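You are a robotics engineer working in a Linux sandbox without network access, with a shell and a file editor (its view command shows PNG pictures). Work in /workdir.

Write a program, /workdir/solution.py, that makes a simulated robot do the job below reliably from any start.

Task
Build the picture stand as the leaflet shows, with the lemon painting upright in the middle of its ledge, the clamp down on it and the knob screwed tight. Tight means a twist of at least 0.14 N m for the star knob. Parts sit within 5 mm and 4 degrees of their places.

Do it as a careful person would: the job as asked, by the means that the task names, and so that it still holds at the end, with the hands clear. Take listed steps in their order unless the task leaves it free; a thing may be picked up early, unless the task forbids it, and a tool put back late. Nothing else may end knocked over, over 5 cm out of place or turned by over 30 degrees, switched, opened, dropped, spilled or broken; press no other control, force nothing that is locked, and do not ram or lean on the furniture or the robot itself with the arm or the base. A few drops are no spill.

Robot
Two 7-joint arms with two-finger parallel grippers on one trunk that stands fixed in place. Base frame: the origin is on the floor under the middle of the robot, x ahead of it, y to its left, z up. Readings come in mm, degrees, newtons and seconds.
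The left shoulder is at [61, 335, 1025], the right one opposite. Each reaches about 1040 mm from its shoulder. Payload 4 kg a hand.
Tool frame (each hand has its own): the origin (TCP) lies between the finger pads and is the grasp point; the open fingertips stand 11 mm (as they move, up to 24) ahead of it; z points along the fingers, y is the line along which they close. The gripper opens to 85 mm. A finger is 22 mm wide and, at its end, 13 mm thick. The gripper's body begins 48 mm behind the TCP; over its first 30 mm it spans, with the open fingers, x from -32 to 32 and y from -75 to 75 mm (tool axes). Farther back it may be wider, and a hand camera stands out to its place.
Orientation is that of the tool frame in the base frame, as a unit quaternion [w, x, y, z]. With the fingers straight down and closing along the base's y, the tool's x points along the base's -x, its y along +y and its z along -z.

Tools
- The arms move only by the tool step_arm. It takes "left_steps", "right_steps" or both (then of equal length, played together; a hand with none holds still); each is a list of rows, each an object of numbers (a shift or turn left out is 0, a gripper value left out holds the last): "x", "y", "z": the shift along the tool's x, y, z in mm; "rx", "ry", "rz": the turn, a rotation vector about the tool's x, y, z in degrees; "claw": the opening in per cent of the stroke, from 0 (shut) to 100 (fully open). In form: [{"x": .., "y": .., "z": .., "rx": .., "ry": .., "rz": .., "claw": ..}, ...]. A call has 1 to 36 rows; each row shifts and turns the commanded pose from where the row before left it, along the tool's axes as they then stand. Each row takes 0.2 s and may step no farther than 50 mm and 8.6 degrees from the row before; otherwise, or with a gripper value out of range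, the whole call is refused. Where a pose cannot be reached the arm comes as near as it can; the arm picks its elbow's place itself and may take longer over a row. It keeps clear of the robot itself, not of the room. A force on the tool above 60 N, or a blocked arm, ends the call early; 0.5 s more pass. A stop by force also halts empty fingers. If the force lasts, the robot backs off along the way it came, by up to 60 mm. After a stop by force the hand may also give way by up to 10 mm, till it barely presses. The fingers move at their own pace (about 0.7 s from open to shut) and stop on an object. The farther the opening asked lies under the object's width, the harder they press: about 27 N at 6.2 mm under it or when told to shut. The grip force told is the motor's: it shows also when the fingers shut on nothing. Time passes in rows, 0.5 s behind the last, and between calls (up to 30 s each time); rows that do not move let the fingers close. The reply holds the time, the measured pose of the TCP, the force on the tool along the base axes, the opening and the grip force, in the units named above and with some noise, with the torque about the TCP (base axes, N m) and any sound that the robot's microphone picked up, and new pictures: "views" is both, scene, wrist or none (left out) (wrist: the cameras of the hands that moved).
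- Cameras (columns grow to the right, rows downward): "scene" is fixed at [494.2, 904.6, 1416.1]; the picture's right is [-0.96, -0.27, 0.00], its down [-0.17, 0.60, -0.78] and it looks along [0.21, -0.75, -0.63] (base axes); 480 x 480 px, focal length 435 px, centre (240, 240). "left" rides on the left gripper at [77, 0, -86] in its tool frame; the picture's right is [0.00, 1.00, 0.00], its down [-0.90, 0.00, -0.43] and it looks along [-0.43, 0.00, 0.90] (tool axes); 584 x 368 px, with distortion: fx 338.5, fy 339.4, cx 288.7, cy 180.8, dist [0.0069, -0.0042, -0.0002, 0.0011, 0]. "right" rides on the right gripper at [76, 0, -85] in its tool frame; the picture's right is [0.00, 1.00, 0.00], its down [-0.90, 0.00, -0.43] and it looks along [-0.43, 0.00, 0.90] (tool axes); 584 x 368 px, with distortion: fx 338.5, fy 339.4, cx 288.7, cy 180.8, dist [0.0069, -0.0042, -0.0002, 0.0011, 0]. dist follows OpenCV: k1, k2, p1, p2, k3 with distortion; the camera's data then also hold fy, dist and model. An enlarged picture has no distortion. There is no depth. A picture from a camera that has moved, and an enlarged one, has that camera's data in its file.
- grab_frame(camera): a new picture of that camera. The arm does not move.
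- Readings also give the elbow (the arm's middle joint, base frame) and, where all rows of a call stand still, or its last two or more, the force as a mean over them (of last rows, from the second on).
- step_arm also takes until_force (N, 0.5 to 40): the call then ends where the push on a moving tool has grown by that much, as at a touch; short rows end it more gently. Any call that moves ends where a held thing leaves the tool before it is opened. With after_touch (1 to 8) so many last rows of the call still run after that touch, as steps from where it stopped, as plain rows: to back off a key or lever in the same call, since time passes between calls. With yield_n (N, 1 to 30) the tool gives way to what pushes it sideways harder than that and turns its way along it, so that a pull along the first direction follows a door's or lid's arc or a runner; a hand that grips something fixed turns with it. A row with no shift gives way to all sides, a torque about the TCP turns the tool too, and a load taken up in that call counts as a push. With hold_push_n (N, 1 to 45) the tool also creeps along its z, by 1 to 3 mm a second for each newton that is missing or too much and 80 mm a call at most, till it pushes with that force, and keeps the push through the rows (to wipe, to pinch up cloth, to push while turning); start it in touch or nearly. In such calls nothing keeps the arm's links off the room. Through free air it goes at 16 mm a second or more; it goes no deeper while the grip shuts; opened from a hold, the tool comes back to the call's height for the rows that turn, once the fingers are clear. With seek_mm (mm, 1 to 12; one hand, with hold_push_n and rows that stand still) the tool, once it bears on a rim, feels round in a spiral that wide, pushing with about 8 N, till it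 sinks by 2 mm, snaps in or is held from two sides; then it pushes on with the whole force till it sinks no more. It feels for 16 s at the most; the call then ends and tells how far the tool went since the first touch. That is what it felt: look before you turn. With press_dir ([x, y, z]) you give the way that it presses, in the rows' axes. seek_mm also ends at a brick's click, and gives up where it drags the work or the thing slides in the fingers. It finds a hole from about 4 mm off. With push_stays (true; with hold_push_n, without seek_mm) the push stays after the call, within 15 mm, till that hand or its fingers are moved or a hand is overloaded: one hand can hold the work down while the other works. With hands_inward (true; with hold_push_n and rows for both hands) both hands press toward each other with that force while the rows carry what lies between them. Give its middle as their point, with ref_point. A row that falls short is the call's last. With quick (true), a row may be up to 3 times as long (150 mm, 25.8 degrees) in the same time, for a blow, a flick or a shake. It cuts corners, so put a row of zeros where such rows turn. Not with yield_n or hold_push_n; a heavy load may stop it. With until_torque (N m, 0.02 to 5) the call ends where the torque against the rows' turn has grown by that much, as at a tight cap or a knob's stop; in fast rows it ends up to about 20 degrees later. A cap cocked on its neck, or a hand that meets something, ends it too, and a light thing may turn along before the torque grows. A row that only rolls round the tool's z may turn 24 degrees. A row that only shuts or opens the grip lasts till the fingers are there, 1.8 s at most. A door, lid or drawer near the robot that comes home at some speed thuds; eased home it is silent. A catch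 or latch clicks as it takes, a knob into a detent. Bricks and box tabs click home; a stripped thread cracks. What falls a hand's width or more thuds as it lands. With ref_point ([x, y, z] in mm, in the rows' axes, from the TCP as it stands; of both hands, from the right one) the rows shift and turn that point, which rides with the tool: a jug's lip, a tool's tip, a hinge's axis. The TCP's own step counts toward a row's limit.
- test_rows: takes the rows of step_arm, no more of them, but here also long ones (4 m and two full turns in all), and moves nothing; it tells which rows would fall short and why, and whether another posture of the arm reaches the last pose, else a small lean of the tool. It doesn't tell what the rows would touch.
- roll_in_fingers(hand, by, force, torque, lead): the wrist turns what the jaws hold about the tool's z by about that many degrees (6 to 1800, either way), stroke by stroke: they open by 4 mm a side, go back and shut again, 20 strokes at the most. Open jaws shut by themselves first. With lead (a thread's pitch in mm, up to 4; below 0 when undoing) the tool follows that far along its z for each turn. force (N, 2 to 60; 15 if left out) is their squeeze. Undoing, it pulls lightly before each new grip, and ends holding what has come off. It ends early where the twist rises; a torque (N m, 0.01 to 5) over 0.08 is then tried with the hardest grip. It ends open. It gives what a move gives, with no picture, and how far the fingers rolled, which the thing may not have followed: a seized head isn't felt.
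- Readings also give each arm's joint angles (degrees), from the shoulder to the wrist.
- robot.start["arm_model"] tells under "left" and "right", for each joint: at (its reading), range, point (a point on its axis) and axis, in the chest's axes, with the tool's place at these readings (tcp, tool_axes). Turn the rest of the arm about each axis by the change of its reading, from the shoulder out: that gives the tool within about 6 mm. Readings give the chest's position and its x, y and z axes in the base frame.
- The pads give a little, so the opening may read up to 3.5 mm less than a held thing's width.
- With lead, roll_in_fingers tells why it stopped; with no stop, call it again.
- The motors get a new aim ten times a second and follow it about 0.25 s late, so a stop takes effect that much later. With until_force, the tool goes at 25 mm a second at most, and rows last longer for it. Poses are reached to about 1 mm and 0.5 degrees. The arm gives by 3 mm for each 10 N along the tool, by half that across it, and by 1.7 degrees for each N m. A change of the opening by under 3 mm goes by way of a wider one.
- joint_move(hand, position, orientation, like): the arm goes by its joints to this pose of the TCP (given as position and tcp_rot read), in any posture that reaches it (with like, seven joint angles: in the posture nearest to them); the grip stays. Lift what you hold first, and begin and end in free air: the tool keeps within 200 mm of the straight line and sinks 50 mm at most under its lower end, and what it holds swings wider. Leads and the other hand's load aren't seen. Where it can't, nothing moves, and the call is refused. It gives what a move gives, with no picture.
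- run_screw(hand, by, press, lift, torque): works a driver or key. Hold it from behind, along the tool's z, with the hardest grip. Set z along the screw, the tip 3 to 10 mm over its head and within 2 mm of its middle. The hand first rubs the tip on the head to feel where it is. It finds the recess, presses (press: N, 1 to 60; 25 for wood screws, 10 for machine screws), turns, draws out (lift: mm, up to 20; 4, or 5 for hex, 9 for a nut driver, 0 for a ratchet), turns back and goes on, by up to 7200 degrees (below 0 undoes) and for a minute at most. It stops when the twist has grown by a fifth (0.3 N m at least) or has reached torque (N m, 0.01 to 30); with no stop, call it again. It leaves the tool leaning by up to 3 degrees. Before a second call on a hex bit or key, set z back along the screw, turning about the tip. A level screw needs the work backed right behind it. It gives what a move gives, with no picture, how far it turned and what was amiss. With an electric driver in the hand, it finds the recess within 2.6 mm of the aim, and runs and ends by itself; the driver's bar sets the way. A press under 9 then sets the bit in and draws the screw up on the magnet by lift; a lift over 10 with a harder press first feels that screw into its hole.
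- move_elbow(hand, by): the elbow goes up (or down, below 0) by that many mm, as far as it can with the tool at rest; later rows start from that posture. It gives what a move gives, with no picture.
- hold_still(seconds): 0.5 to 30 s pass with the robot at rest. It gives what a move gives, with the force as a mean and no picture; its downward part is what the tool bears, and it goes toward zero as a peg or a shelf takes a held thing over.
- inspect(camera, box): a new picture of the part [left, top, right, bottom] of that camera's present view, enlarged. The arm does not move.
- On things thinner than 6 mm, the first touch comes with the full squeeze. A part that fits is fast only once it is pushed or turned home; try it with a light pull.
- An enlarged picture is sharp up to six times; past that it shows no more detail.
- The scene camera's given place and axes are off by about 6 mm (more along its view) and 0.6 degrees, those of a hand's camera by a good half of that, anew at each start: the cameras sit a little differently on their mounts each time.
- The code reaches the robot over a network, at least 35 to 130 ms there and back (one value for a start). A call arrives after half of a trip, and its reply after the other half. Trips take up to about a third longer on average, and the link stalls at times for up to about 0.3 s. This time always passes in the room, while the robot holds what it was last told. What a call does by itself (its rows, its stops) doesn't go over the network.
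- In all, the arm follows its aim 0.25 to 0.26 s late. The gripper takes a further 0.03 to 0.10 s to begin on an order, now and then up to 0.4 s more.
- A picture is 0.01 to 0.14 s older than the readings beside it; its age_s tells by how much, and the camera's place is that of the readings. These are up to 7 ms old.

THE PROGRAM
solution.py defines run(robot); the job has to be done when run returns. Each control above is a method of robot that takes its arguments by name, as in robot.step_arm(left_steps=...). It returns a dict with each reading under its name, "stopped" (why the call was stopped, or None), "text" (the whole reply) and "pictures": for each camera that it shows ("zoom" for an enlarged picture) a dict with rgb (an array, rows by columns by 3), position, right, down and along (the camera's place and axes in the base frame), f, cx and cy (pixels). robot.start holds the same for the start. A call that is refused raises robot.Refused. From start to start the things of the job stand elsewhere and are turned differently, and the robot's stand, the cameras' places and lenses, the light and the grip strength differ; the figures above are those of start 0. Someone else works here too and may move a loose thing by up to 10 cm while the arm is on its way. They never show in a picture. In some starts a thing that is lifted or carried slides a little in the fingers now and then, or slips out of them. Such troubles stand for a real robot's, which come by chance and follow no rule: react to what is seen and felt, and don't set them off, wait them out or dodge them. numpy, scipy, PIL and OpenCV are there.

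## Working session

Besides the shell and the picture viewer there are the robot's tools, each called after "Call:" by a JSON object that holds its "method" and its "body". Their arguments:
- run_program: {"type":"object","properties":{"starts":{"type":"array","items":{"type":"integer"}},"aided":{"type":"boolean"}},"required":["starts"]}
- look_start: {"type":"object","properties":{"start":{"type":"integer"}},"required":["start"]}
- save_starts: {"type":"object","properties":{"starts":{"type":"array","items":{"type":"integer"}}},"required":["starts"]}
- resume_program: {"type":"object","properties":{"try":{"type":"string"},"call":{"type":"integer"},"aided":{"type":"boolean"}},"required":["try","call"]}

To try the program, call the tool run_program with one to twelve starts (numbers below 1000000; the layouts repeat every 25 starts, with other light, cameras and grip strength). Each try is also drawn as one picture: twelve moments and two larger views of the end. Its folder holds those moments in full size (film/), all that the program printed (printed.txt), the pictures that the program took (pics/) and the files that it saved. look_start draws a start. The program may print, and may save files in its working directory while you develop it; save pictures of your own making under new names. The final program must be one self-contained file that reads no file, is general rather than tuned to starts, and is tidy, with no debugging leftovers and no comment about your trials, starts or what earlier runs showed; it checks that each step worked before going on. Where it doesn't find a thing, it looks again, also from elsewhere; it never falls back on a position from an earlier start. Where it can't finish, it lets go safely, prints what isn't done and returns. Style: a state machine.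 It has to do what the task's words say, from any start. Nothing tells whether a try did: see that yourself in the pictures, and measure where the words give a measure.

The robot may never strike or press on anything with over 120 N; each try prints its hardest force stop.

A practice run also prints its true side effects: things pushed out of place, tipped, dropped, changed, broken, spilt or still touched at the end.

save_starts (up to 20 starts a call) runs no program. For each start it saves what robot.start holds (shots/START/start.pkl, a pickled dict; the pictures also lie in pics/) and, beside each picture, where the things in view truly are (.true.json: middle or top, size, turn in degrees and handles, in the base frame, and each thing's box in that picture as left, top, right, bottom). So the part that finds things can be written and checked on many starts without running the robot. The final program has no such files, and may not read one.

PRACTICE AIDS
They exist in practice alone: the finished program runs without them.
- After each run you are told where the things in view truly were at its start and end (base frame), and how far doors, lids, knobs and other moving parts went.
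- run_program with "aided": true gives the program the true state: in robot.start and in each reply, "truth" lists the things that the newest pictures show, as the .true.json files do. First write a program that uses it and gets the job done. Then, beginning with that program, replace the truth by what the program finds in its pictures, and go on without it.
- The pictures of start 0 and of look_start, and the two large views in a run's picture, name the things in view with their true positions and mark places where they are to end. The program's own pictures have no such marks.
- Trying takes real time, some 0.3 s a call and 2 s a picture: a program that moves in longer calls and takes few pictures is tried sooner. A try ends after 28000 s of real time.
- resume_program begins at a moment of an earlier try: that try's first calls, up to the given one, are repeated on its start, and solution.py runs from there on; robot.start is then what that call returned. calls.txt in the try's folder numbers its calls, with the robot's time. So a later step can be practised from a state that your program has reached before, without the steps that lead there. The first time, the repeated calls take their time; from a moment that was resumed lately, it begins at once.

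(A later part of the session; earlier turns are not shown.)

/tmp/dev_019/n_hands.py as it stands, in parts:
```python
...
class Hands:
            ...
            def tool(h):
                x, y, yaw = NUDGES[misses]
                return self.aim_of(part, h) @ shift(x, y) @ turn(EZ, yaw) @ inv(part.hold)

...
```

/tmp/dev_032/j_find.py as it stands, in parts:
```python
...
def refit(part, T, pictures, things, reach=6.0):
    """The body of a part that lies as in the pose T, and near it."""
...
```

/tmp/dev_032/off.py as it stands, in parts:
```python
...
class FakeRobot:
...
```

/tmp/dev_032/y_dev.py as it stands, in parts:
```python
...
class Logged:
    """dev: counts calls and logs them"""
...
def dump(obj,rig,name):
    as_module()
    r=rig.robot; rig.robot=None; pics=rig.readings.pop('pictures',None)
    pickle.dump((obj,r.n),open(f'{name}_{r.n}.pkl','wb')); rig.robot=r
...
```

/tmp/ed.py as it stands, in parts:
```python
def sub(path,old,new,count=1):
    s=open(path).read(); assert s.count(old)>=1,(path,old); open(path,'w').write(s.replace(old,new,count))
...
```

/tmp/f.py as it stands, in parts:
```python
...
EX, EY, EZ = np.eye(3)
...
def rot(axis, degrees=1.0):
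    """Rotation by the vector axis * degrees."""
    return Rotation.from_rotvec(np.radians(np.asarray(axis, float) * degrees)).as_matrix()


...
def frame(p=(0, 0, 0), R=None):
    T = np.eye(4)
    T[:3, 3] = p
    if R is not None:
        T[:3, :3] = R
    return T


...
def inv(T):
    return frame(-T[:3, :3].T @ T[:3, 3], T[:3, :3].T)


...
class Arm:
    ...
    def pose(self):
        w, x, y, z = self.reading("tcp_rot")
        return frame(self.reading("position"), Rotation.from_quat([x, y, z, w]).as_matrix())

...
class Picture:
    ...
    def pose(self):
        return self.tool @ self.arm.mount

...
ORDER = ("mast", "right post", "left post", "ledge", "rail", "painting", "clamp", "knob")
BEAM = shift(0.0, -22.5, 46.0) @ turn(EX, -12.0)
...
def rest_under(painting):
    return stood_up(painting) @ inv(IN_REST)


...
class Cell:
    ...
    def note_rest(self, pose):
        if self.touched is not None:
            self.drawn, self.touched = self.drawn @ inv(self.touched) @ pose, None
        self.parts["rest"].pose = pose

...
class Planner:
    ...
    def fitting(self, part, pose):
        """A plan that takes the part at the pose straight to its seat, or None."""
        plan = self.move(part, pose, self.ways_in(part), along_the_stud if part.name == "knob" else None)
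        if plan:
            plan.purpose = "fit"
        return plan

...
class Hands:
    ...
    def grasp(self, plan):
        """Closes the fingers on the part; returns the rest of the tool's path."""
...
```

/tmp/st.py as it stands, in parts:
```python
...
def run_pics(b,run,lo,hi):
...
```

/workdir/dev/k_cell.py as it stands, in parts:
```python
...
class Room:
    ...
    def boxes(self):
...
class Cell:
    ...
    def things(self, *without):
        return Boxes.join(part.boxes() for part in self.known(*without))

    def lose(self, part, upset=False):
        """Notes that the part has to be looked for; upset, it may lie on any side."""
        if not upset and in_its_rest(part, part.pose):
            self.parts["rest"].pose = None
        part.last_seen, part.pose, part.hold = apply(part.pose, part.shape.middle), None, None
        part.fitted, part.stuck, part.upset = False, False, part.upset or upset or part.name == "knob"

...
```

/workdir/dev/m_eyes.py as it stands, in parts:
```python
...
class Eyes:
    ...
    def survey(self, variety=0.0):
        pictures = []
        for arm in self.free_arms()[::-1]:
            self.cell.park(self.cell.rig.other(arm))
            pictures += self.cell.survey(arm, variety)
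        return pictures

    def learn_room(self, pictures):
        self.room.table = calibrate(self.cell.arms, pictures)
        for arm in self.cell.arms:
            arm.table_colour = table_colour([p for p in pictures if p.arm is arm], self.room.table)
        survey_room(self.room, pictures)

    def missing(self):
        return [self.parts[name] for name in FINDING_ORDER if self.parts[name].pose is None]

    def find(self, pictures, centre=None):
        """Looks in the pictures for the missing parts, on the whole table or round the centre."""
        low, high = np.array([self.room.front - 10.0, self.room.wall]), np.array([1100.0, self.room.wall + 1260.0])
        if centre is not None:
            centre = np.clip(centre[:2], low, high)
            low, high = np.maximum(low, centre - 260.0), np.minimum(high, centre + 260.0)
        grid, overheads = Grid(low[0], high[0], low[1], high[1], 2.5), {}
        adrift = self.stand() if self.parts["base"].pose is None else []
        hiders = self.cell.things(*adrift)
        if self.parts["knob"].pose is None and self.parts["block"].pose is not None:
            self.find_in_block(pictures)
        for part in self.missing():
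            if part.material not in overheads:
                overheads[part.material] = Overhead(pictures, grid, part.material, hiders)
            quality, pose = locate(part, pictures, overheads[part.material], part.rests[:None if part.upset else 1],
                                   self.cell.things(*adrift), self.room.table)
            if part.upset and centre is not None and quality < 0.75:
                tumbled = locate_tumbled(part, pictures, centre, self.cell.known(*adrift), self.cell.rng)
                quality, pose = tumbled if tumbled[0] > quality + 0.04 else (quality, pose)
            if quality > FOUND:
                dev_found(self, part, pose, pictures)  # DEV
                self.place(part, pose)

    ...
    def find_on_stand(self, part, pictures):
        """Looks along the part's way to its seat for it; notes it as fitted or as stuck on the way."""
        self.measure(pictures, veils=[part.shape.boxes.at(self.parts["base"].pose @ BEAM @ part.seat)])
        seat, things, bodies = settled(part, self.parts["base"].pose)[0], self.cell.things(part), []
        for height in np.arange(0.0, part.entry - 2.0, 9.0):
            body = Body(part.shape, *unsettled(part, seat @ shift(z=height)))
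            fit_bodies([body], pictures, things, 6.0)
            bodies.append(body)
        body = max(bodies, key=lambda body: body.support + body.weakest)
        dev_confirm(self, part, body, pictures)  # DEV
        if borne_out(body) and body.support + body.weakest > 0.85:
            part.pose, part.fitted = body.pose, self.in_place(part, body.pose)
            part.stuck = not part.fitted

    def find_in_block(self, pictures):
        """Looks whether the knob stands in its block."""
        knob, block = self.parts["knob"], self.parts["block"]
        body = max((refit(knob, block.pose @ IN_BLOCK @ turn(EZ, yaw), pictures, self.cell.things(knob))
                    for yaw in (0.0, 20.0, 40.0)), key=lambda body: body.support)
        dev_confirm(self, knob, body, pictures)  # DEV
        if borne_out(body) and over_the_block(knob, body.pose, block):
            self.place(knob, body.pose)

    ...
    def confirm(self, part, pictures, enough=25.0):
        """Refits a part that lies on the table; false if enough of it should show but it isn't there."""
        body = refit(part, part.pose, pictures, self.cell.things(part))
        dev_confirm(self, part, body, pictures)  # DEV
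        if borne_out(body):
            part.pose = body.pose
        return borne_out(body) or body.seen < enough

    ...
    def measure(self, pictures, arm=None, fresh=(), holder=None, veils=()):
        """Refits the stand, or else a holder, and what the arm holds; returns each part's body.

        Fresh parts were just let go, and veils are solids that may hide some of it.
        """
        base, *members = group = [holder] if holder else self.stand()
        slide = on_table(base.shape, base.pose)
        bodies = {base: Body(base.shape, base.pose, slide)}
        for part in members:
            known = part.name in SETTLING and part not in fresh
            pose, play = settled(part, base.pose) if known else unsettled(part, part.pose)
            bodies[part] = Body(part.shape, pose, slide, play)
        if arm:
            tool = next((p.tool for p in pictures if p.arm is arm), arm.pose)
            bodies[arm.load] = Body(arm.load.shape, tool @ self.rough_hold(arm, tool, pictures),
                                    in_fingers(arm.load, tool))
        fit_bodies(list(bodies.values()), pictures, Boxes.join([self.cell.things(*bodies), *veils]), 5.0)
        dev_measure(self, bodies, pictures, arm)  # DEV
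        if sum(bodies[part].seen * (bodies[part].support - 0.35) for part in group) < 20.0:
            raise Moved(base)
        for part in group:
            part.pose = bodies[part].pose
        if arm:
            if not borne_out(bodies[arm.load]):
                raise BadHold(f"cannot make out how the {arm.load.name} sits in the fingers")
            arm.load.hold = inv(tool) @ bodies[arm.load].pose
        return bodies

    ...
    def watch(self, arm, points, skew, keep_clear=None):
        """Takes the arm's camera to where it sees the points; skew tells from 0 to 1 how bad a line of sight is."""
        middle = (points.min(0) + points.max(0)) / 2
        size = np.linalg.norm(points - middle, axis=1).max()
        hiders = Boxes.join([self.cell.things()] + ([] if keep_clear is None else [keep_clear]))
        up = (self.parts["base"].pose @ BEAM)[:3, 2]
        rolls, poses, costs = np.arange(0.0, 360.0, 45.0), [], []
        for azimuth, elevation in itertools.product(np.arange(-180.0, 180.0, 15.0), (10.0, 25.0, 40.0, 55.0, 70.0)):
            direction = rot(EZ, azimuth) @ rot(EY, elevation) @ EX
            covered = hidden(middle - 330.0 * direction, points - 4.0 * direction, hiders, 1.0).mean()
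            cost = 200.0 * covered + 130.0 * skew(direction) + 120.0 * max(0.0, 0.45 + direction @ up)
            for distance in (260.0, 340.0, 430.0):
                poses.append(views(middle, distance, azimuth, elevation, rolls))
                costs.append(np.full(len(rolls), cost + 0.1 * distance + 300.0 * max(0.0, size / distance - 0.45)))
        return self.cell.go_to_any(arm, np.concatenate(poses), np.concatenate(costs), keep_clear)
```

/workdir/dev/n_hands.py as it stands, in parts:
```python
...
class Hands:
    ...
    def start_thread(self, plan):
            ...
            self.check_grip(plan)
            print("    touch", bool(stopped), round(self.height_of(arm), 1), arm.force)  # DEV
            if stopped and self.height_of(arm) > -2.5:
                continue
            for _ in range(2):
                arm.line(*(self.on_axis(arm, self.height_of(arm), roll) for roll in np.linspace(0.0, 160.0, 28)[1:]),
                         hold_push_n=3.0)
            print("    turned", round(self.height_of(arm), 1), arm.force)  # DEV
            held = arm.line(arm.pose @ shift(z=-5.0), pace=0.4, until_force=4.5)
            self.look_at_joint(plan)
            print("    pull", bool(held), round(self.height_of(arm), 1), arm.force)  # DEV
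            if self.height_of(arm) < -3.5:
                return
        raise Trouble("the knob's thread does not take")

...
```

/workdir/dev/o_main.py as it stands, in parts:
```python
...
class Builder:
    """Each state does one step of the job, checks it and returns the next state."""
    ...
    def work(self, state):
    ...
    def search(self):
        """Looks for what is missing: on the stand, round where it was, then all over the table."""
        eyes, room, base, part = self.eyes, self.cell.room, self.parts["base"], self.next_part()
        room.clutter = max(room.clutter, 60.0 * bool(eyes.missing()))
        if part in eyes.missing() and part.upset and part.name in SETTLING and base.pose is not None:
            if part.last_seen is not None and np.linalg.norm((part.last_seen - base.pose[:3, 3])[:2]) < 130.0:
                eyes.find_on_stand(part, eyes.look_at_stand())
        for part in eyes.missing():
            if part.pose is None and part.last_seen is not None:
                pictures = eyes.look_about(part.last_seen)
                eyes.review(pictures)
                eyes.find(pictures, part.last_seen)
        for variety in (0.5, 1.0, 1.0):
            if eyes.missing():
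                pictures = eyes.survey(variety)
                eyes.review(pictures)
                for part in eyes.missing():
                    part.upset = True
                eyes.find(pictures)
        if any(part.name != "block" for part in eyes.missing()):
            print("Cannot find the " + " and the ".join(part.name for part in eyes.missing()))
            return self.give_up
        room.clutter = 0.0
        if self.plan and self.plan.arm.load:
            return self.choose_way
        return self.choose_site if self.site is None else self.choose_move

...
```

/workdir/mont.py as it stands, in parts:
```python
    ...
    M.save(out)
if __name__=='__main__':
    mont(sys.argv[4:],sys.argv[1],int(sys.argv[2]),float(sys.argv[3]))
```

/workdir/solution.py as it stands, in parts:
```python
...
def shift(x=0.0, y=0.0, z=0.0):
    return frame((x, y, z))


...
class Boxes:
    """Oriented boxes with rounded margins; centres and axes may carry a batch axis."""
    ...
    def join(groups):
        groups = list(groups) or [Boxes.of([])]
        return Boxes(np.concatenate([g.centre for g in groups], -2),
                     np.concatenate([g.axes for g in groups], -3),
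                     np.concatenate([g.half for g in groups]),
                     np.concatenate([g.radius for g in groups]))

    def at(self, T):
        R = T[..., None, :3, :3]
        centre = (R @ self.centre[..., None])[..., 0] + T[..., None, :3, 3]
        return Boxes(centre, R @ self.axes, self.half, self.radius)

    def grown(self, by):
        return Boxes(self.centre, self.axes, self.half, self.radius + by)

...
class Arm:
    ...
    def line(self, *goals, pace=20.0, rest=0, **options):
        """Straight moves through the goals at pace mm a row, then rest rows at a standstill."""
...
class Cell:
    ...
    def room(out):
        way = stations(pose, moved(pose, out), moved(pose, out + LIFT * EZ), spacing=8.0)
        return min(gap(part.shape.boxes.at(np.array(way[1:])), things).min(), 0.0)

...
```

```bash
cd /workdir; rm -rf /tmp/dev_034; cp -r dev /tmp/dev_034; cp solution.py /tmp/solution_034.py; cat /tmp/ed.py; cat > /tmp/e1.py <<'EOF'
exec(open('/tmp/ed.py').read())
sub('dev/k_cell.py','''    def lose(self, part, upset=False):''','''    def hiders(self, *without):
        """What may hide a part from the cameras: the things, and what the hands hold, which may have slid."""
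        loads = [arm.load.shape.boxes.at(arm.pose @ arm.load.hold).grown(5.0)
                 for arm in self.arms if arm.load and arm.load not in without]
        return Boxes.join([self.things(*without), *loads])

    def lose(self, part, upset=False):''')
sub('dev/m_eyes.py','hiders = self.cell.things(*adrift)','hiders = self.cell.hiders(*adrift)')
sub('dev/m_eyes.py','                                   self.cell.things(*adrift), self.room.table)','                                   self.cell.hiders(*adrift), self.room.table)')
sub('dev/m_eyes.py','[0], self.cell.things(part), []','[0], self.cell.hiders(part), []')
sub('dev/m_eyes.py','pictures, self.cell.things(knob))','pictures, self.cell.hiders(knob))')
sub('dev/m_eyes.py','refit(part, part.pose, pictures, self.cell.things(part))','refit(part, part.pose, pictures, self.cell.hiders(part))')
sub('dev/m_eyes.py','Boxes.join([self.cell.things(*bodies), *veils])','Boxes.join([self.cell.hiders(*bodies), *veils])')
sub('dev/m_eyes.py','hiders = Boxes.join([self.cell.things()] + ([] if keep_clear is None else [keep_clear]))','hiders = Boxes.join([self.cell.things()] + ([] if keep_clear is None else [keep_clear]))')
sub('dev/o_main.py','''        for variety in (0.5, 1.0, 1.0):
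            if eyes.missing():
                pictures = eyes.survey(variety)''','''        holding = self.plan and self.plan.arm.load
        for variety in () if holding else (0.5, 1.0, 1.0):
            if eyes.missing():
                pictures = eyes.survey(variety)''')
sub('dev/o_main.py','''            print("Cannot find the " + " and the ".join(part.name for part in eyes.missing()))
            return self.give_up
        room.clutter = 0.0
        if self.plan and self.plan.arm.load:
''','''            print("Cannot find the " + " and the ".join(part.name for part in eyes.missing()))
            return self.put_back if holding else self.give_up
        room.clutter = 0.0
        if holding:
''')
sub('dev/o_main.py','''"""Looks for what is missing: on the stand, round where it was, then all over the table."""''','''"""Looks for what is missing: on the stand, round where it was, then with both hands all over the table."""''')
sub('dev/n_hands.py','''            held = arm.line(arm.pose @ shift(z=-5.0), pace=0.4, until_force=4.5)''','''            arm.line(arm.pose @ shift(z=-5.0), pace=0.4, until_force=4.5)''')
sub('dev/n_hands.py','''print("    pull", bool(held), round''','''print("    pull", round''')
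EOF
python3 /tmp/e1.py; cat dev/j_find.py | sed -n 1,260p
```

```text
def sub(path,old,new,count=1):
    s=open(path).read(); assert s.count(old)>=1,(path,old); open(path,'w').write(s.replace(old,new,count))
def cut(path,a,b,new):
    s=open(path).read(); i=s.index(a); j=s.index(b,i) if b else len(s); open(path,'w').write(s[:i]+new+s[j:])
# ------------------------------------------------------------ finding things

DIRECTIONS = 16
LEMON_SPOTS = {"lemon": ((-35, 48), (35, 48), (0, 72)), "teal": ((-70, 130), (70, 130), (40, 145), (-40, 145)),
               "cloth": ((-85, 12), (85, 12))}


def table_colour(pictures, table):
    grid = Grid(560.0, 900.0, -420.0, 600.0, 8.0)
    return np.median(np.concatenate([
        p.from_above(p.tone, grid, table)[p.from_above(p.unblocked(), grid, table, cv2.INTER_NEAREST) > 0]
        for p in pictures]), 0)


def colour_of(picture, material, blur=1.0):
    """An image in which the material stands out from the table, and a mask of where it may be."""
    ratio = cv2.GaussianBlur(picture.tone, (0, 0), blur) / picture.arm.table_colour + 0.02
    light, blue = ratio.mean(2), ratio[..., 2] / ratio[..., 0]
    if material == "beech":
        return np.log(light), (light > 1.06) & (blue < 1.13)
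    if material == "walnut":
        purple = np.log(ratio[..., 0] * ratio[..., 2] / ratio[..., 1] ** 2)
        return 6.0 * np.clip(purple, 0.0, 0.06), (purple > 0.025) & (blue < 1.11)
    if material == "plastic":
        return np.log(blue), (light < 1.15) & (blue > 1.17) & (blue < 1.42)
    if material == "canvas":
        return np.clip((blue - 1.3) / 0.2, 0.0, 1.0) * light ** 2 * 0.5, blue > 1.35
    masks = {"teal": blue > 1.4, "lemon": blue < 0.75, "cloth": (blue > 1.07) & (blue < 1.35),
             "paper": (light > 1.15) & (blue > 1.13), "off table": blue > 1.09}
    return light, masks[material]


class Overhead:
    """Where a material and its edges lie on level planes, by the vote of several pictures."""

    def __init__(self, pictures, grid, material, hiders=None):
        self.grid, self.layers, self.sources = grid, {}, []
        for picture in pictures:
            scale = (picture.pose[2, 3] - TABLE_HEIGHT + 40.0) / picture.f
            contrast, mask = colour_of(picture, material, float(np.clip(0.6 * grid.step / scale, 0.8, 6.0)))
            seen = picture.unblocked(hiders) > 0
            self.sources.append((picture, np.dstack([contrast, mask, seen]).astype(np.float32)))

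    def layer(self, z):
        """Edge strength by outward direction, the material's share, and the number of views."""
        z = 4.0 * round(z / 4.0)
        if z not in self.layers:
            total = np.zeros((4,) + self.grid.shape, np.float32)
            for picture, image in self.sources:
                contrast, mask, seen = cv2.split(picture.from_above(image, self.grid, z))
                seen = cv2.erode((seen > 0.99).astype(np.float32), np.ones((3, 3)))
                gx, gy = (-cv2.Sobel(contrast, cv2.CV_32F, *order, scale=0.125) for order in ((0, 1), (1, 0)))
                norm = np.sqrt(gx ** 2 + gy ** 2 + 0.03 ** 2)
                total += seen * np.stack([gx / norm, gy / norm, mask, seen])
            gx, gy, share = total[:3] / np.maximum(total[3], 1.0)
            size = np.hypot(gx, gy) + 1e-6
            angles = np.arange(DIRECTIONS) * 2 * np.pi / DIRECTIONS
            edges = [np.maximum(gx * float(np.cos(a)) + gy * float(np.sin(a)), 0) ** 3 / size ** 2 for a in angles]
            self.layers[z] = [cv2.dilate(e, np.ones((2, 2))) for e in edges], share, total[3]
        return self.layers[z]


def top_outline(shape, rest):
    """Points of a resting shape's outline from above, with outward angles and weights."""
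    rows = shape.rows
    n1, n2, tangent = (rows[:, k:k + 3] @ rest[:3, :3].T for k in (6, 9, 3))
    outward = unit(np.cross(tangent, EZ))
    outward *= np.sign((outward * (n1 + n2)).sum(1, keepdims=True))
    points = apply(rest, rows[:, :3]) + rows[:, 12:13] * (outward + 0.5 * EZ)
    keep = (np.maximum(n1[:, 2], n2[:, 2]) > 0.3) & (np.minimum(n1[:, 2], n2[:, 2]) < 0.1)
    keep &= (np.abs(tangent[:, 2]) < 0.7) & (np.abs((outward * (n1 + n2)).sum(1)) > 0.3)
    beside = points + 2.5 * outward
    beside[:, 2] = -5.0
    keep &= ~hidden(1e5 * EZ, beside, shape.boxes.at(rest))
    points, angle = points[keep], np.arctan2(outward[keep, 1], outward[keep, 0])
    side = np.round(angle / (np.pi / 2) + 0.01).astype(int) % 4
    chosen = [np.flatnonzero(side == k) for k in range(4)]
    chosen = [c[np.linspace(0, len(c) - 1, min(len(c) // 2 + 1, 12)).astype(int)] for c in chosen if len(c)]
    return [(points[c], angle[c]) for c in chosen]


def likely_poses(part, rest, overhead, table, count=8):
    """The best matches of a resting part's outline, as (score, pose)."""
    grid, sides = overhead.grid, top_outline(part.shape, rest)
    period = 360.0
    for twin in part.lookalikes:
        R = (rest @ twin @ inv(rest))[:3, :3]
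        if R[2, 2] > 0.99 and abs(heading(R)) > 1.0:
            period = min(period, abs(heading(R)))
    reach = max(np.linalg.norm(points[:, :2], axis=1).max() for points, _ in sides)
    yaws = np.linspace(0.0, period, int(np.radians(period) * max(reach, 35.0) / (2.2 * grid.step)) + 1)[:-1]
    pad, (h, w) = int(reach / grid.step) + 4, grid.shape
    padded = {}

    def shifted(z, index, xy):
        key = round(z / 4.0), index
        if key not in padded:
            edges, share, _ = overhead.layer(z)
            padded[key] = np.pad(share if index is None else edges[index], pad)
        r, c = np.round(xy / grid.step).astype(int) + pad
        return padded[key][r:r + h, c:c + w]

    peaks = []
    for yaw in yaws:
        R = rot(EZ, yaw)[:2, :2]
        edge, inside = np.ones((h, w), np.float32), np.zeros((h, w), np.float32)
        for points, angles in sides:
            angles = angles + np.radians(yaw)
            bins = np.round(angles * DIRECTIONS / (2 * np.pi)).astype(int) % DIRECTIONS
            spots, heights = points[:, :2] @ R.T, table + points[:, 2]
            inner = spots - 4.5 * np.c_[np.cos(angles), np.sin(angles)]
            edge *= 0.15 + sum(shifted(*v) for v in zip(heights, bins, spots)) / len(spots)
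            inside += sum(shifted(z, None, xy) for z, xy in zip(heights[::3], inner[::3])) / len(inner[::3])
        score = (edge ** (1.0 / len(sides)) - 0.15) * (0.3 + 0.7 * inside / len(sides))
        for _ in range(3):
            _, best, _, (c, r) = cv2.minMaxLoc(score)
            peaks.append((best, *grid.place(r - 0.5, c - 0.5), yaw))
            cv2.circle(score, (c, r), int(15.0 / grid.step), 0.0, -1)
    kept = []
    for peak in sorted(peaks, reverse=True):
        if len(kept) < count and all(np.hypot(peak[1] - k[1], peak[2] - k[2]) > 14.0
                                     or abs(wrap((peak[3] - k[3]) * 360.0 / period)) * period / 360.0 > 20.0
                                     for k in kept):
            kept.append(peak)
    return [(score, frame((x, y, table), rot(EZ, yaw)) @ rest) for score, x, y, yaw in kept]


def lemons_seen(T, pictures, blockers):
    """From -1 to 1: how well the colours on the painting's face agree with the pose T."""
    votes = []
    for picture, solids in zip(pictures, blockers):
        eye = picture.pose[:3, 3]
        if unit(apply(inv(T), eye) - 80.0 * EZ)[1] > -0.2:
            continue
        for material, spots in LEMON_SPOTS.items():
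            points = apply(T, [(x, -9.0, z) for x, z in spots])
            pixels = picture.project(points)[0]
            pixels = pixels[picture.inside(pixels, 3.0) & ~hidden(eye, points, solids)].round().astype(int)
            if len(pixels):
                votes += list(2.0 * colour_of(picture, material)[1][pixels[:, 1], pixels[:, 0]] - 1.0)
    return sum(votes) / (len(votes) + 2.0)


def right_way_round(part, pose, pictures, things):
    """The pose that agrees best with the colours on a painting's face, and a factor near 1 for how well."""
    if part.material != "canvas":
        return pose, 1.0
    blockers = [Boxes.join([p.blockers, things]) for p in pictures]
    agreement, k = max((lemons_seen(pose @ twin, pictures, blockers), -k) for k, twin in enumerate(part.lookalikes))
    return pose @ part.lookalikes[-k], 0.8 + 0.3 * agreement


def on_table(shape, T, shift_spread=4.0):
    """The freedom of a shape that lies on the table."""
    return Freedom(frame(apply(T, shape.middle)),
                   (shift_spread, shift_spread, 0, 0, 0, 1.5 + 50.0 * shift_spread / shape.size))


def telling(shape, T=np.eye(4)):
    """From 0 to 1 for each axis: how well a turn about it shows in the shape at the pose T."""
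    extent = np.ptp(apply(T, shape.boxes.corners()), axis=0)
    return np.minimum((extent @ extent - extent ** 2) / 170.0 ** 2, 1.0)


def refit(part, T, pictures, things, reach=6.0):
    """The body of a part that lies as in the pose T, and near it."""
    starts, bodies = [T], []
    if in_its_rest(part, T):
        starts += [stood_up(T) @ shift(z=z) @ turn(EX, lean) @ shift(z=-z) for z in (8, 160) for lean in (3.5, -3.5)]
    for start in starts:
        lean = [Freedom(start, (0, 0, 0, 1.0, 0, 0))] if len(starts) > 1 else []
        bodies.append(Body(part.shape, start, on_table(part.shape, start), *lean))
        fit_bodies(bodies[-1:], pictures, things, reach)
        if bodies[-1].support > 0.7:
            break
    return max(bodies, key=lambda body: body.support)


def refit_propped(part, T, pictures, things):
    """The body of a part that is near the pose T and may be tilted any way."""
    spread = np.r_[np.full(3, 6.0), 2.0 + 6.0 * telling(part.shape) ** 0.25]
    body = Body(part.shape, T, Freedom(T @ frame(part.shape.middle), spread))
    fit_bodies([body], pictures, things, 9.0)
    return body


def locate(part, pictures, overhead, rests, things, table):
    """The best reading of where a part lies on the table, clear of the known things, as (quality, pose)."""
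    candidates = sorted((c for rest in rests for c in likely_poses(part, rest, overhead, table)), key=lambda c: -c[0])
    candidates = [(score, T) for score, T in candidates if gap(part.shape.boxes.at(T[None]), things)[0] > -8.0]
    results = [(0.0, None)]
    for score, T in candidates[:4 + len(rests)]:
        if score < max(0.2, 0.6 * candidates[0][0]):
            break
        body = refit(part, T, pictures, things)
        pose, agreement = right_way_round(part, body.pose, pictures, things)
        if gap(part.shape.boxes.at(pose[None]), things)[0] > -5.0:
            results.append((np.sqrt(score * body.support) * min(1.0, body.seen / 60.0) * agreement, pose))
    print("   ", part.name, [round(float(r[0]), 2) for r in results[1:]])  # DEV
    return max(results, key=lambda r: r[0])


class Clues:
    """What a picture shows of a material's patches and of edges that the known parts don't account for."""

    def __init__(self, picture, material, known):
        self.picture, things = picture, Boxes.join(part.boxes() for part in known)
        rows, columns = np.mgrid[:picture.height:3, :picture.width:3]
        rays = picture.rays(np.c_[columns.ravel(), rows.ravel()] + 1.0) @ picture.pose[:3, :3].T
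        depth = np.concatenate([first_hit(picture.pose[:3, 3], some, things) for some in np.array_split(rays, 10)])
        self.depth = np.kron(depth.reshape(rows.shape), np.ones((3, 3)))[:picture.height, :picture.width]
        self.depth[picture.unblocked() == 0] = 0.0
        bare, (contrast, mask) = ndimage.minimum_filter(self.depth, 7) == np.inf, colour_of(picture, material)
        self.patch = np.where(mask, bare * np.clip(ndimage.white_tophat(contrast, 65) / 0.08 - 1.0, -0.3, 1.0), -0.6)
        gx, gy = (cv2.Sobel(picture.tone, cv2.CV_32F, *order, scale=250.0).mean(2) for order in ((1, 0), (0, 1)))
        edges = cv2.Canny(gx.astype(np.int16), gy.astype(np.int16), 25, 60, L2gradient=True) > 0
        edges = edges & (self.octant(np.dstack([-gy, gx])) == np.arange(8)[:, None, None])
        explained = np.zeros_like(edges)
        for part in known:
            points, tangents = visible_edges(part.shape, part.pose, picture, things.grown(-1.0), 2.0)[:2]
            a, b = (picture.project(apply(part.pose, p))[0] for p in (points, points + tangents))
            explained[self.octant(b - a), a[:, 1].astype(int), a[:, 0].astype(int)] = True
        edges &= ~ndimage.maximum_filter(explained, (3, 7, 7), mode="wrap")
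        self.distance = np.array([ndimage.distance_transform_edt(~e) for e in edges | np.roll(edges, 1, 0)])

    @staticmethod
    def octant(along, offset=0.0):
        return np.floor(np.arctan2(along[..., 1], along[..., 0]) * 8.0 / np.pi + offset).astype(int) % 8

    def look_up(self, points):
        """Row, column and visibility of points given in the camera's frame."""
        picture, depth = self.picture, np.maximum(points[..., 2], 1.0)
        column, row = (np.clip(picture.centre[k] + 0.5 + picture.f * points[..., k] / depth, 0, size - 1).astype(int)
                       for k, size in enumerate((picture.width, picture.height)))
        return row, column, depth < self.depth[row, column] + 5.0

    def patches(self, points):
        """From -1 to 1: how much each point, given in the camera's frame, looks like the material."""
        row, column, seen = self.look_up(points)
        return seen * self.patch[row, column]

    def scores(self, samples, poses, slack):
        """How well a shape's edge samples at each pose meet the clues, give or take the slack in pixels."""
        T = (inv(self.picture.pose) @ poses).astype(np.float32)
        core, along, n1, n2 = (samples[:, k:k + 3] @ T[:, :3, :3].transpose(0, 2, 1) for k in (0, 3, 6, 9))
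        core += T[:, None, :3, 3]
        f1, f2 = (core * n1).sum(2) < 0.0, (core * n2).sum(2) < 0.0
        row, column, seen = self.look_up(core)
        along = along[..., :2] - core[..., :2] * along[..., 2:] / core[..., 2:]
        match = 1.0 / (1.0 + (self.distance[self.octant(along, 0.5), row, column] / slack) ** 2)
        edges = seen * ((f1 ^ f2) + 0.3 * (f1 & f2)) * np.linalg.norm(along, axis=2) * (match - 0.3)
        return 2.0 * edges.mean(1) + 0.4 * self.patches(core - 3.5 * (n1 + n2)).mean(1)


def pivoted(turns, points, places):
    """Transforms that make the turns and take the points to the places."""
    T = np.tile(np.eye(4), (len(turns), 1, 1))
    T[:, :3, :3], T[:, :3, 3] = turns, places - (turns @ points[..., None])[..., 0]
    return T
```

Call:
{"method": "save_starts", "body": {"starts": [50]}}

```text
shots/50: start.pkl, pics/000_scene.true.json, pics/000_right.true.json, pics/000_left.true.json
```

```bash
cd /workdir; ls runs/034_start50/pics | grep png | head -16 | paste -s; cat dev/off.py | head -30; grep -n "class Picture" -A42 dev/f_pic.py | head -70; grep -n "def calibrate" -A40 dev/*.py | cut -c1-150 | head -60
```

```text
000_left.png	000_right.png	000_scene.png	007_right.png	011_right.png	015_right.png	018_right.png	022_right.png	027_left.png	031_left.png	035_left.png	039_left.png	042_left.png	046_left.png	048_left.png	056_left.png
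import pickle,time,sys,glob
def load_code(*parts):
    src=''.join(open(f).read() for p in parts for f in sorted(glob.glob(f'/workdir/dev/{p}_*.py')))
    return src
class FakeRobot:
    class Refused(Exception): pass
    def __init__(s,start): s.start=start
def load_survey(path):
    D=pickle.load(open(path,'rb')); c=Cell(FakeRobot(D['start']))
    pics=[Picture(l['data'],c.rig.arms[l['h']],l['position'],Boxes(**l['blockers'])) for l in D['log']]
    return c,pics
def tile(ims,cols,out='/tmp/m.png',scale=1.0):
    h=max(i.shape[0] for i in ims);w=max(i.shape[1] for i in ims)
    ims=[np.pad(i,((0,h-i.shape[0]),(0,w-i.shape[1]),(0,0))) for i in ims];ims+=[ims[0]*0]*(-len(ims)%cols)
    M=np.concatenate([np.concatenate(ims[i:i+cols],1) for i in range(0,len(ims),cols)])[...,::-1]
    cv2.imwrite(out,cv2.resize(M,None,fx=scale,fy=scale,interpolation=cv2.INTER_AREA))
def teleport(c):
    def travel(arm,q):
        T=arm.kin.forward(q)[0][0]; x,y,z,w=Rotation.from_matrix(T[:3,:3]).as_quat()
        c.rig.readings.update({arm.name+'_position':T[:3,3],arm.name+'_tcp_rot':[w,x,y,z],arm.name+'_joint angles':q}); arm.aim=T
    c.travel=travel
def true_poses(things,table=740):
    out={};LIE=turn(EX,-90)
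    for t in things:
        n=t['name'].split()[-1];x,y,z=t['centre'];F=frame((x,y,table),rot(EZ,t['yaw']))
        if n=='post': n='right post' if 'right post' not in out else 'left post'; out[n]=F@shift(0,-90.5,8)@LIE
        elif n=='mast': out[n]=F@shift(0,-145,7)@LIE
        elif n=='ledge': out[n]=F@shift(y=13.7)
        elif n=='clamp': out[n]=F@shift(0,-23,16.4)@LIE
        elif n=='painting': out[n]=F@shift(z=6); out['rest']=F
3:class Picture:
4-    """A hand camera's picture, tied to the pose that the tool had."""
5-
6-    def __init__(self, data, arm, position, blockers):
7-        self.arm, self.blockers = arm, blockers
8-        self.rgb = np.ascontiguousarray(data["rgb"])
9-        self.height, self.width = self.rgb.shape[:2]
10-        self.f = float(data["f"])
11-        self.centre = np.array([data["cx"], data["cy"]]) - 0.5
12-        if "dist" in data:
13-            given = np.array([[self.f, 0, self.centre[0]], [0, data["fy"], self.centre[1]], [0, 0, 1]])
14-            square = given.copy()
15-            square[1, 1] = self.f
16-            maps = cv2.initUndistortRectifyMap(given, np.array(data["dist"], float), None, square,
17-                                               (self.width, self.height), cv2.CV_32FC1)
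18-            self.rgb = cv2.remap(self.rgb, *maps, cv2.INTER_CUBIC, borderMode=cv2.BORDER_REPLICATE)
19-        axes = Rotation.from_matrix(np.stack([data[k] for k in ("right", "down", "along")], 1))
20-        self.tool = frame(position, axes.as_matrix() @ CAMERA_MOUNT[:3, :3].T)
21-        self.tone = cv2.GaussianBlur(np.sqrt(self.rgb.astype(np.float32) / 255.0), (0, 0), 0.6)
22-
23-    @property
24-    def pose(self):
25-        return self.tool @ self.arm.mount
26-
27-    def project(self, points, pose=None):
28-        """Pixels and depths of base-frame points."""
29-        c = apply(inv(self.pose if pose is None else pose), points)
30-        depth = np.maximum(c[..., 2], 1e-3)
31-        return self.centre + self.f * c[..., :2] / depth[..., None], depth
32-
33-    def rays(self, pixels):
34-        xy = (pixels - self.centre) / self.f
35-        return np.concatenate([xy, np.ones(xy.shape[:-1] + (1,))], -1)
36-
37-    def on_plane(self, pixels, z):
38-        T = self.pose
39-        d = self.rays(pixels) @ T[:3, :3].T
40-        return T[:3, 3] + d * (z - T[2, 3]) / d[..., 2:]
41-
42-    def inside(self, pixels, border=0.0):
43-        return ((pixels >= border) & (pixels <= (self.width - 1 - border, self.height - 1 - border))).all(-1)
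44-
45-    def unblocked(self, hiders=None):
dev/f_pic.py:117:def calibrate(arms, pictures):
dev/f_pic.py-118-    """Finds where the cameras sit on their mounts; returns the table's height."""
dev/f_pic.py-119-    def residuals(x):
dev/f_pic.py-120-        for arm, v in zip(arms, x[:12].reshape(2, 6)):
dev/f_pic.py-121-            arm.mount = frame(CAMERA_MOUNT[:3, 3] + v[:3], CAMERA_MOUNT[:3, :3] @ rot(v[3:]))
dev/f_pic.py-122-        z = TABLE_HEIGHT + x[12]
dev/f_pic.py-123-        return np.concatenate([(p.on_plane(a, z) - q.on_plane(b, z))[:, :2] for p, q, a, b in matches])
dev/f_pic.py-124-
dev/f_pic.py-125-    def solve(x, scales, table_spread):
dev/f_pic.py-126-        spread = np.r_[np.tile([3.0, 3.0, 6.0, 0.5, 0.5, 0.5], 2), table_spread]
dev/f_pic.py-127-        share = np.concatenate([np.full(len(m[2]), 10.0 / (10 + len(m[2]))) for m in matches])
dev/f_pic.py-128-        for scale in scales:
dev/f_pic.py-129-            r = residuals(x)
dev/f_pic.py-130-            J = np.stack([(residuals(x + 0.01 * e) - r).ravel() / 0.01 for e in np.eye(13)], 1)
dev/f_pic.py-131-            w = np.repeat(3.0 * share / (1.0 + (r ** 2).sum(1) / scale ** 2) ** 2, 2)
dev/f_pic.py-132-            x = x - np.linalg.solve((J.T * w) @ J + np.diag(spread ** -2.0), (J.T * w) @ r.ravel() + x / spread ** 2)
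dev/f_pic.py-133-        return x
dev/f_pic.py-134-
dev/f_pic.py-135-    x = np.zeros(13)
dev/f_pic.py-136-    for scales in ((8.0, 4.0, 2.0, 1.0, 0.7), (1.0, 0.7, 0.7, 0.7)):
dev/f_pic.py-137-        matches = grain_matches(pictures, TABLE_HEIGHT + x[12])
dev/f_pic.py-138-        if sum(len(m[2]) for m in matches) < 60:
dev/f_pic.py-139-            raise Trouble("too little of the table's grain was seen to calibrate the cameras")
dev/f_pic.py-140-        x = solve(x, scales, 30.0)
dev/f_pic.py-141-        residuals(x)
dev/f_pic.py-142-    free = x[12]
dev/f_pic.py-143-    if abs(x[12]) < 3.0:
dev/f_pic.py-144-        x = solve(x, (0.7, 0.7), 0.02)
dev/f_pic.py-145-    if np.median(np.linalg.norm(residuals(x), axis=1)) > 1.0:
dev/f_pic.py-146-        raise Trouble("the cameras' calibration did not settle")
dev/f_pic.py-147-    print("table", free, np.median(np.linalg.norm(residuals(x), axis=1)), x.round(2))  # DEV
dev/f_pic.py-148-    return TABLE_HEIGHT + x[12]
dev/f_pic.py-149-
dev/f_pic.py-150-
```

```bash
cd /workdir; cat > /tmp/r50.py <<'EOF'
exec(open('/tmp/st.py').read())
DRAW=False
start=pickle.load(open('shots/50/start.pkl','rb'))
rob=Logged(FakeRobot(start),437)
b=Builder(rob); run='runs/034_start50'
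pics=run_pics(b,run,7,42)
b.eyes.learn_room(pics); b.eyes.find(pics)
print({n:(None if p.pose is None else p.pose[:3,3].round()) for n,p in b.parts.items()})
base=b.parts['base']; base.pose=frame((644,96,740),rot(EZ,-87))
for n in ORDER[:5]: b.parts[n].fitted=True; b.parts[n].pose=base.pose@BEAM@b.parts[n].seat
b.eyes.measure(run_pics(b,run,478,478)); b.site=base.pose; b.cell.room.clutter=0.
p=b.parts['painting']; b.cell.touched=rest_under(p.pose)
p.pose=frame((839,-222,746),rot(EZ,-128)); print(b.eyes.confirm(p,run_pics(b,run,463,468))); b.cell.note_rest(rest_under(p.pose))
plan=b.planner.fitting(p,p.pose); print(plan.arm.name,plan.grasp.round(2))
b.plan=plan; plan.arm.load=p; p.hold=inv(plan.grasp)
pic=run_pics(b,run,484,484)[0]; print('tool then',pic.tool.round(2)); print((plan.way[0]@plan.grasp).round(2))
for q in b.parts.values(): q.grips=None
os.chdir('/tmp'); __name__='solution'
for o in list(globals().values()):
    if isinstance(o,type) and o.__module__=='__main__': pass
r=b.cell.rig.robot; b.cell.rig.robot=None; b.cell.rig.readings.pop('pictures',None)
__name__='__main__'
pickle.dump(((b,'insert'),437),open('/tmp/s50.pkl','wb'))
EOF
export OPENBLAS_NUM_THREADS=1; python3 /tmp/r50.py 2>&1 | cut -c1-400 | tail -32; python3 - <<'EOF'
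import pickletools,glob
f=sorted(glob.glob('/workdir/runs/032_start42/s_*.pkl'))[0]
s=open(f,'rb').read(); print(s[:80])
EOF
```

```text
table 1.4600351759510617 0.32818918247947493 [-4.71  1.81 -1.51 -0.15 -0.08  0.4  -2.57 -0.14 -1.21 -0.01  0.08  0.    0.  ]
    base [0.79]
    painting [0.46, 0.12, 0.13, 0.13, 0.23]
    ledge [0.77, 0.36, 0.42, 0.38]
    mast [0.82, 0.78, 0.52, 0.52, 0.67]
    rail [0.88, 0.6]
    right post [0.8, 0.63, 0.6]
    left post [0.63, 0.55]
    clamp [0.66]
    knob [0.66, 0.54]
    block [0.64, 0.46]
{'base': array([712.,  56., 740.]), 'mast': array([526., 236., 747.]), 'right post': array([570., 299., 748.]), 'left post': array([515., 350., 748.]), 'ledge': array([ 608., -269.,  740.]), 'rail': array([642., 501., 740.]), 'painting': array([ 870., -208.,  746.]), 'clamp': array([ 716., -167.,  756.]), 'knob': array([ 601., -100.,  740.]), 'rest': array([ 870., -208.,  740.]), 'block': array([ 
    [437] base 0.84 [0.6 0.8 0.4]; rail 331 0.74 0.71 [-0.  2.5 0.3 -0.5 -0. -0. ]
    [437] confirm painting 1450 0.8 0.76 [-17.2  -0.9  -0.    0.    0.    0.2]
True
right [[  0.87   0.    -0.5  100.47]
 [  0.    -1.     0.     0.  ]
 [ -0.5    0.    -0.87 170.14]
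 [  0.     0.     0.     1.  ]]
tool then [[  -0.06   -0.98   -0.21  620.01]
 [  -0.87   -0.06    0.49    8.5 ]
 [  -0.49    0.21   -0.85 1015.86]
 [   0.      0.      0.      1.  ]]
[[  -0.05   -0.98   -0.21  621.88]
 [  -0.87   -0.06    0.49   -6.53]
 [  -0.49    0.21   -0.85 1015.49]
 [   0.      0.      0.      1.  ]]
b'\x80\x04\x953\x18\x00\x00\x00\x00\x00\x00\x8c\n<run_path>\x94\x8c\x07Builder\x94\x93\x94)\x81\x94}\x94(\x8c\x04cell\x94h\x00\x8c\x04Cell\x94\x93\x94)\x81\x94}\x94(\x8c\x03rig\x94h\x00\x8c\x03Rig\x94'
```

```bash
cd /workdir; python3 - <<'EOF'
s=open('/tmp/r50.py').read()
s=s.replace("for q in b.parts.values(): q.grips=None","""plan.grasp=inv(plan.way[0])@pic.tool; plan.grasp[1,3]=0; plan.grasp[:3,:3]=inv(p.hold)[:3,:3]; print(plan.grasp.round(2)); p.hold=inv(plan.grasp)
for q in b.parts.values(): q.grips=None""")
s=s.replace("pickle.dump(((b,'insert'),437),open('/tmp/s50.pkl','wb'))","open('/workdir/dev/s50.pkl','wb').write(pickle.dumps(((b,'insert'),437),2).replace(b'c__main__\\n',b'c<run_path>\\n'))")
open('/tmp/r50.py','w').write(s)
EOF
export OPENBLAS_NUM_THREADS=1; python3 /tmp/r50.py 2>&1 | cut -c1-200 | tail -4
cat > dev/SCENE.py <<'EOF'
for a in b.cell.arms: a.aim=a.pose; a.moving=True
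b.work(getattr(b,name))
EOF
echo /workdir/dev/s50.pkl > dev/RESUME; cat dev/PATIENCE; ./build.sh abcdefghijklmno y_dev.py
```

```text
[[  0.87   0.    -0.5   85.36]
 [  0.    -1.     0.     0.  ]
 [ -0.5    0.    -0.87 170.29]
 [  0.     0.     0.     1.  ]]
14
3480 ../solution.py
```

Call:
{"method": "resume_program", "body": {"try": "runs/034_start50", "call": 437}}

```text
start 50: the program ran to its end; ended at 1747 s after 280 calls; force stops 0; side effects: none; picture: runs/036_start50/film.png
truly, at the start (base frame, mm): stand base middle [713.0, 56.0, 766.0], turned -11.0 degrees; long mast middle [672.0, 231.0, 747.0], turned -92.0 degrees; side post middle [661.0, 292.0, 748.0], turned -95.0 degrees; side post middle [606.0, 347.0, 748.0], turned -92.0 degrees; canvas ledge middle [595.0, -270.0, 758.0], turned -88.0 degrees; top rail middle [642.0, 502.0, 749.0], turned -27.0 degrees; lemon painting middle [870.0, -208.0, 826.0], turned -115.0 degrees; canvas clamp middle [712.0, -145.0, 769.0], turned 10.0 degrees; star knob middle [601.0, -101.0, 761.0], turned 94.0 degrees
truly, at the end (base frame, mm): stand base middle [645.0, 95.0, 766.0], turned -87.0 degrees; long mast middle [649.0, 93.0, 900.0], turned -87.0 degrees; side post middle [642.0, 4.0, 847.0], turned -87.0 degrees; side post middle [631.0, 184.0, 847.0], turned -87.0 degrees; canvas ledge middle [614.0, 93.0, 806.0], turned -87.0 degrees; top rail middle [655.0, 94.0, 926.0], turned -87.0 degrees; lemon painting middle [622.0, 94.0, 881.0], turned -87.0 degrees; canvas clamp middle [654.0, 92.0, 980.0], turned -86.0 degrees; star knob middle [642.0, 91.0, 996.0], turned 147.0 degrees
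0. -0.  1.]
[629] t=1382 cpu=142 choose_move
The right hand is to fit the knob
[629] t=1382 cpu=142 take knob right cost 50 w 27 grasp [-0. -0. 54.] [ 0.  0. -1.] fits
    [632] confirm knob 205 0.65 0.61 [ 0.  -1.3 -0.  -0.  -0.   0.2]
    [634] confirm knob 211 0.6 0.55 [ 0.2  0.2 -0.   0.  -0.  -0.2]
    [636] confirm knob 235 0.53 0.49 [-0.4 -0.8 -0.  -0.  -0.   0.6]
[640] t=1419 cpu=143 carry
    [643] base 0.67 [ 1.5 -0.6 0.1]; clamp 484 0.63 0.58 [ 1.1 3.2 -0.3 -1.1 -0.1 -0.3]
[648] t=1435 cpu=144 start_thread
    [652] base 0.66 [-0.9 0.9 -0. ]; clamp 1186 0.59 0.50 [ 1.2 3.3 -0.6 -0.9 -0.1 -0.2]; HELD knob 458 0.57 0.43 d[-0.2 0.  1.2 -0. -1.5 0. ] at[  0.4  -1.9  31.2  0.2  -1.8 -119.9]
    [659] base 0.65 [ 0.1 -0.2 0. ]; clamp 1297 0.60 0.56 [ 1.  3.6 -0.3 -0.7 -0.1 -0.1]; HELD knob 547 0.54 0.27 d[ 0.8 0.  0.7 0.1 3.3 -0. ] at[ 3.3  2.4  4.5 -3.5 -2.5 158.8]
    [663] base 0.66 [-0.  0.1 0. ]; clamp 1322 0.64 0.57 [ 0.9 3.6 -0.2 -0.6 -0.1 -0. ]; HELD knob 552 0.41 0.38 d[-1.4 -0.  0. -0.  5.4 0. ] at[ 3.8  2.5  0.2 -5.5 -5.2 159.1]
    touch True -2.0 [-2.4 -0.3 -0.1]
    [671] base 0.65 [-0.3 0.2 -0. ]; clamp 1345 0.61 0.54 [ 1.  3.6 -0.4 -0.7 -0.1 -0.1]; HELD knob 479 0.54 0.33 d[ 1.4 0.  0.5 0.1 -5.5 -0. ] at[ -0.2 -3.4  3.8  4.1  7.7 169.9]
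    [675] base 0.66 [ 0.1 -0.1 -0. ]; clamp 1327 0.62 0.57 [ 1.  3.6 -0.4 -0.7 -0.1 -0.1]; HELD knob 477 0.54 0.33 d[-0.4 0. -0.2 0.1 -0. -0.1] at[ 1.6  0.3 -1.4 -0.5  0.9 170.2]
    touch True -3.9 [-0.7  0.8  2.5]
    turned -7.3 [-2.6  1.   3.2]
    [684] base 0.66 [ 0.1 -0.5 0.1]; clamp 1244 0.61 0.54 [ 1.3 1.7 -0.3 -0.8 -0.1 0.1]; HELD knob 490 0.55 0.45 d[ 1.7 -0. -0.4 -0.1 -1.9 -0. ] at[  0.9  -0.4  -7.3  -1.  -4. -149.1]
    pull -5.0 [0.2 2.4 0.8]
[685] t=1549 cpu=201 tighten
    [688] base 0.66 [ 0.5 0.4 -0.1]; knob 640 0.58 0.53 [ 1. -0. -9. -1.2 0.2 31.3]
    [694] base 0.66 [0. 0.1 0. ]; knob 565 0.62 0.58 [ 1.3  0.1 -11.3 -1.3  0.5 36.1]
    height -7.65 None
    [700] base 0.65 [0.7 0.2 0. ]; knob 564 0.63 0.61 [ 2.3  0.1 -13.5 -1.6  0.5 -16.8]
    height -10.13 None
   [702 roll_in_fingers] STOP the twist at the wrist rose to the torque asked for
    [706] base 0.64 [ 0.1 -0.1 0. ]; knob 574 0.67 0.63 [ 2.4  0.2 -13.7 -1.  1.5 49.7]
    height -10.33 the twist at the wrist rose to the torque asked for
[707] t=1725 cpu=208 choose_move
[707] t=1725 cpu=208 finish
    [713] base 0.71 [-0.6 0.5 0.2]; knob 343 0.59 0.57 [ 3.2 -0.2 -13.7 -1.  1.6 49.7]
The stand is built and the knob is tight
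```

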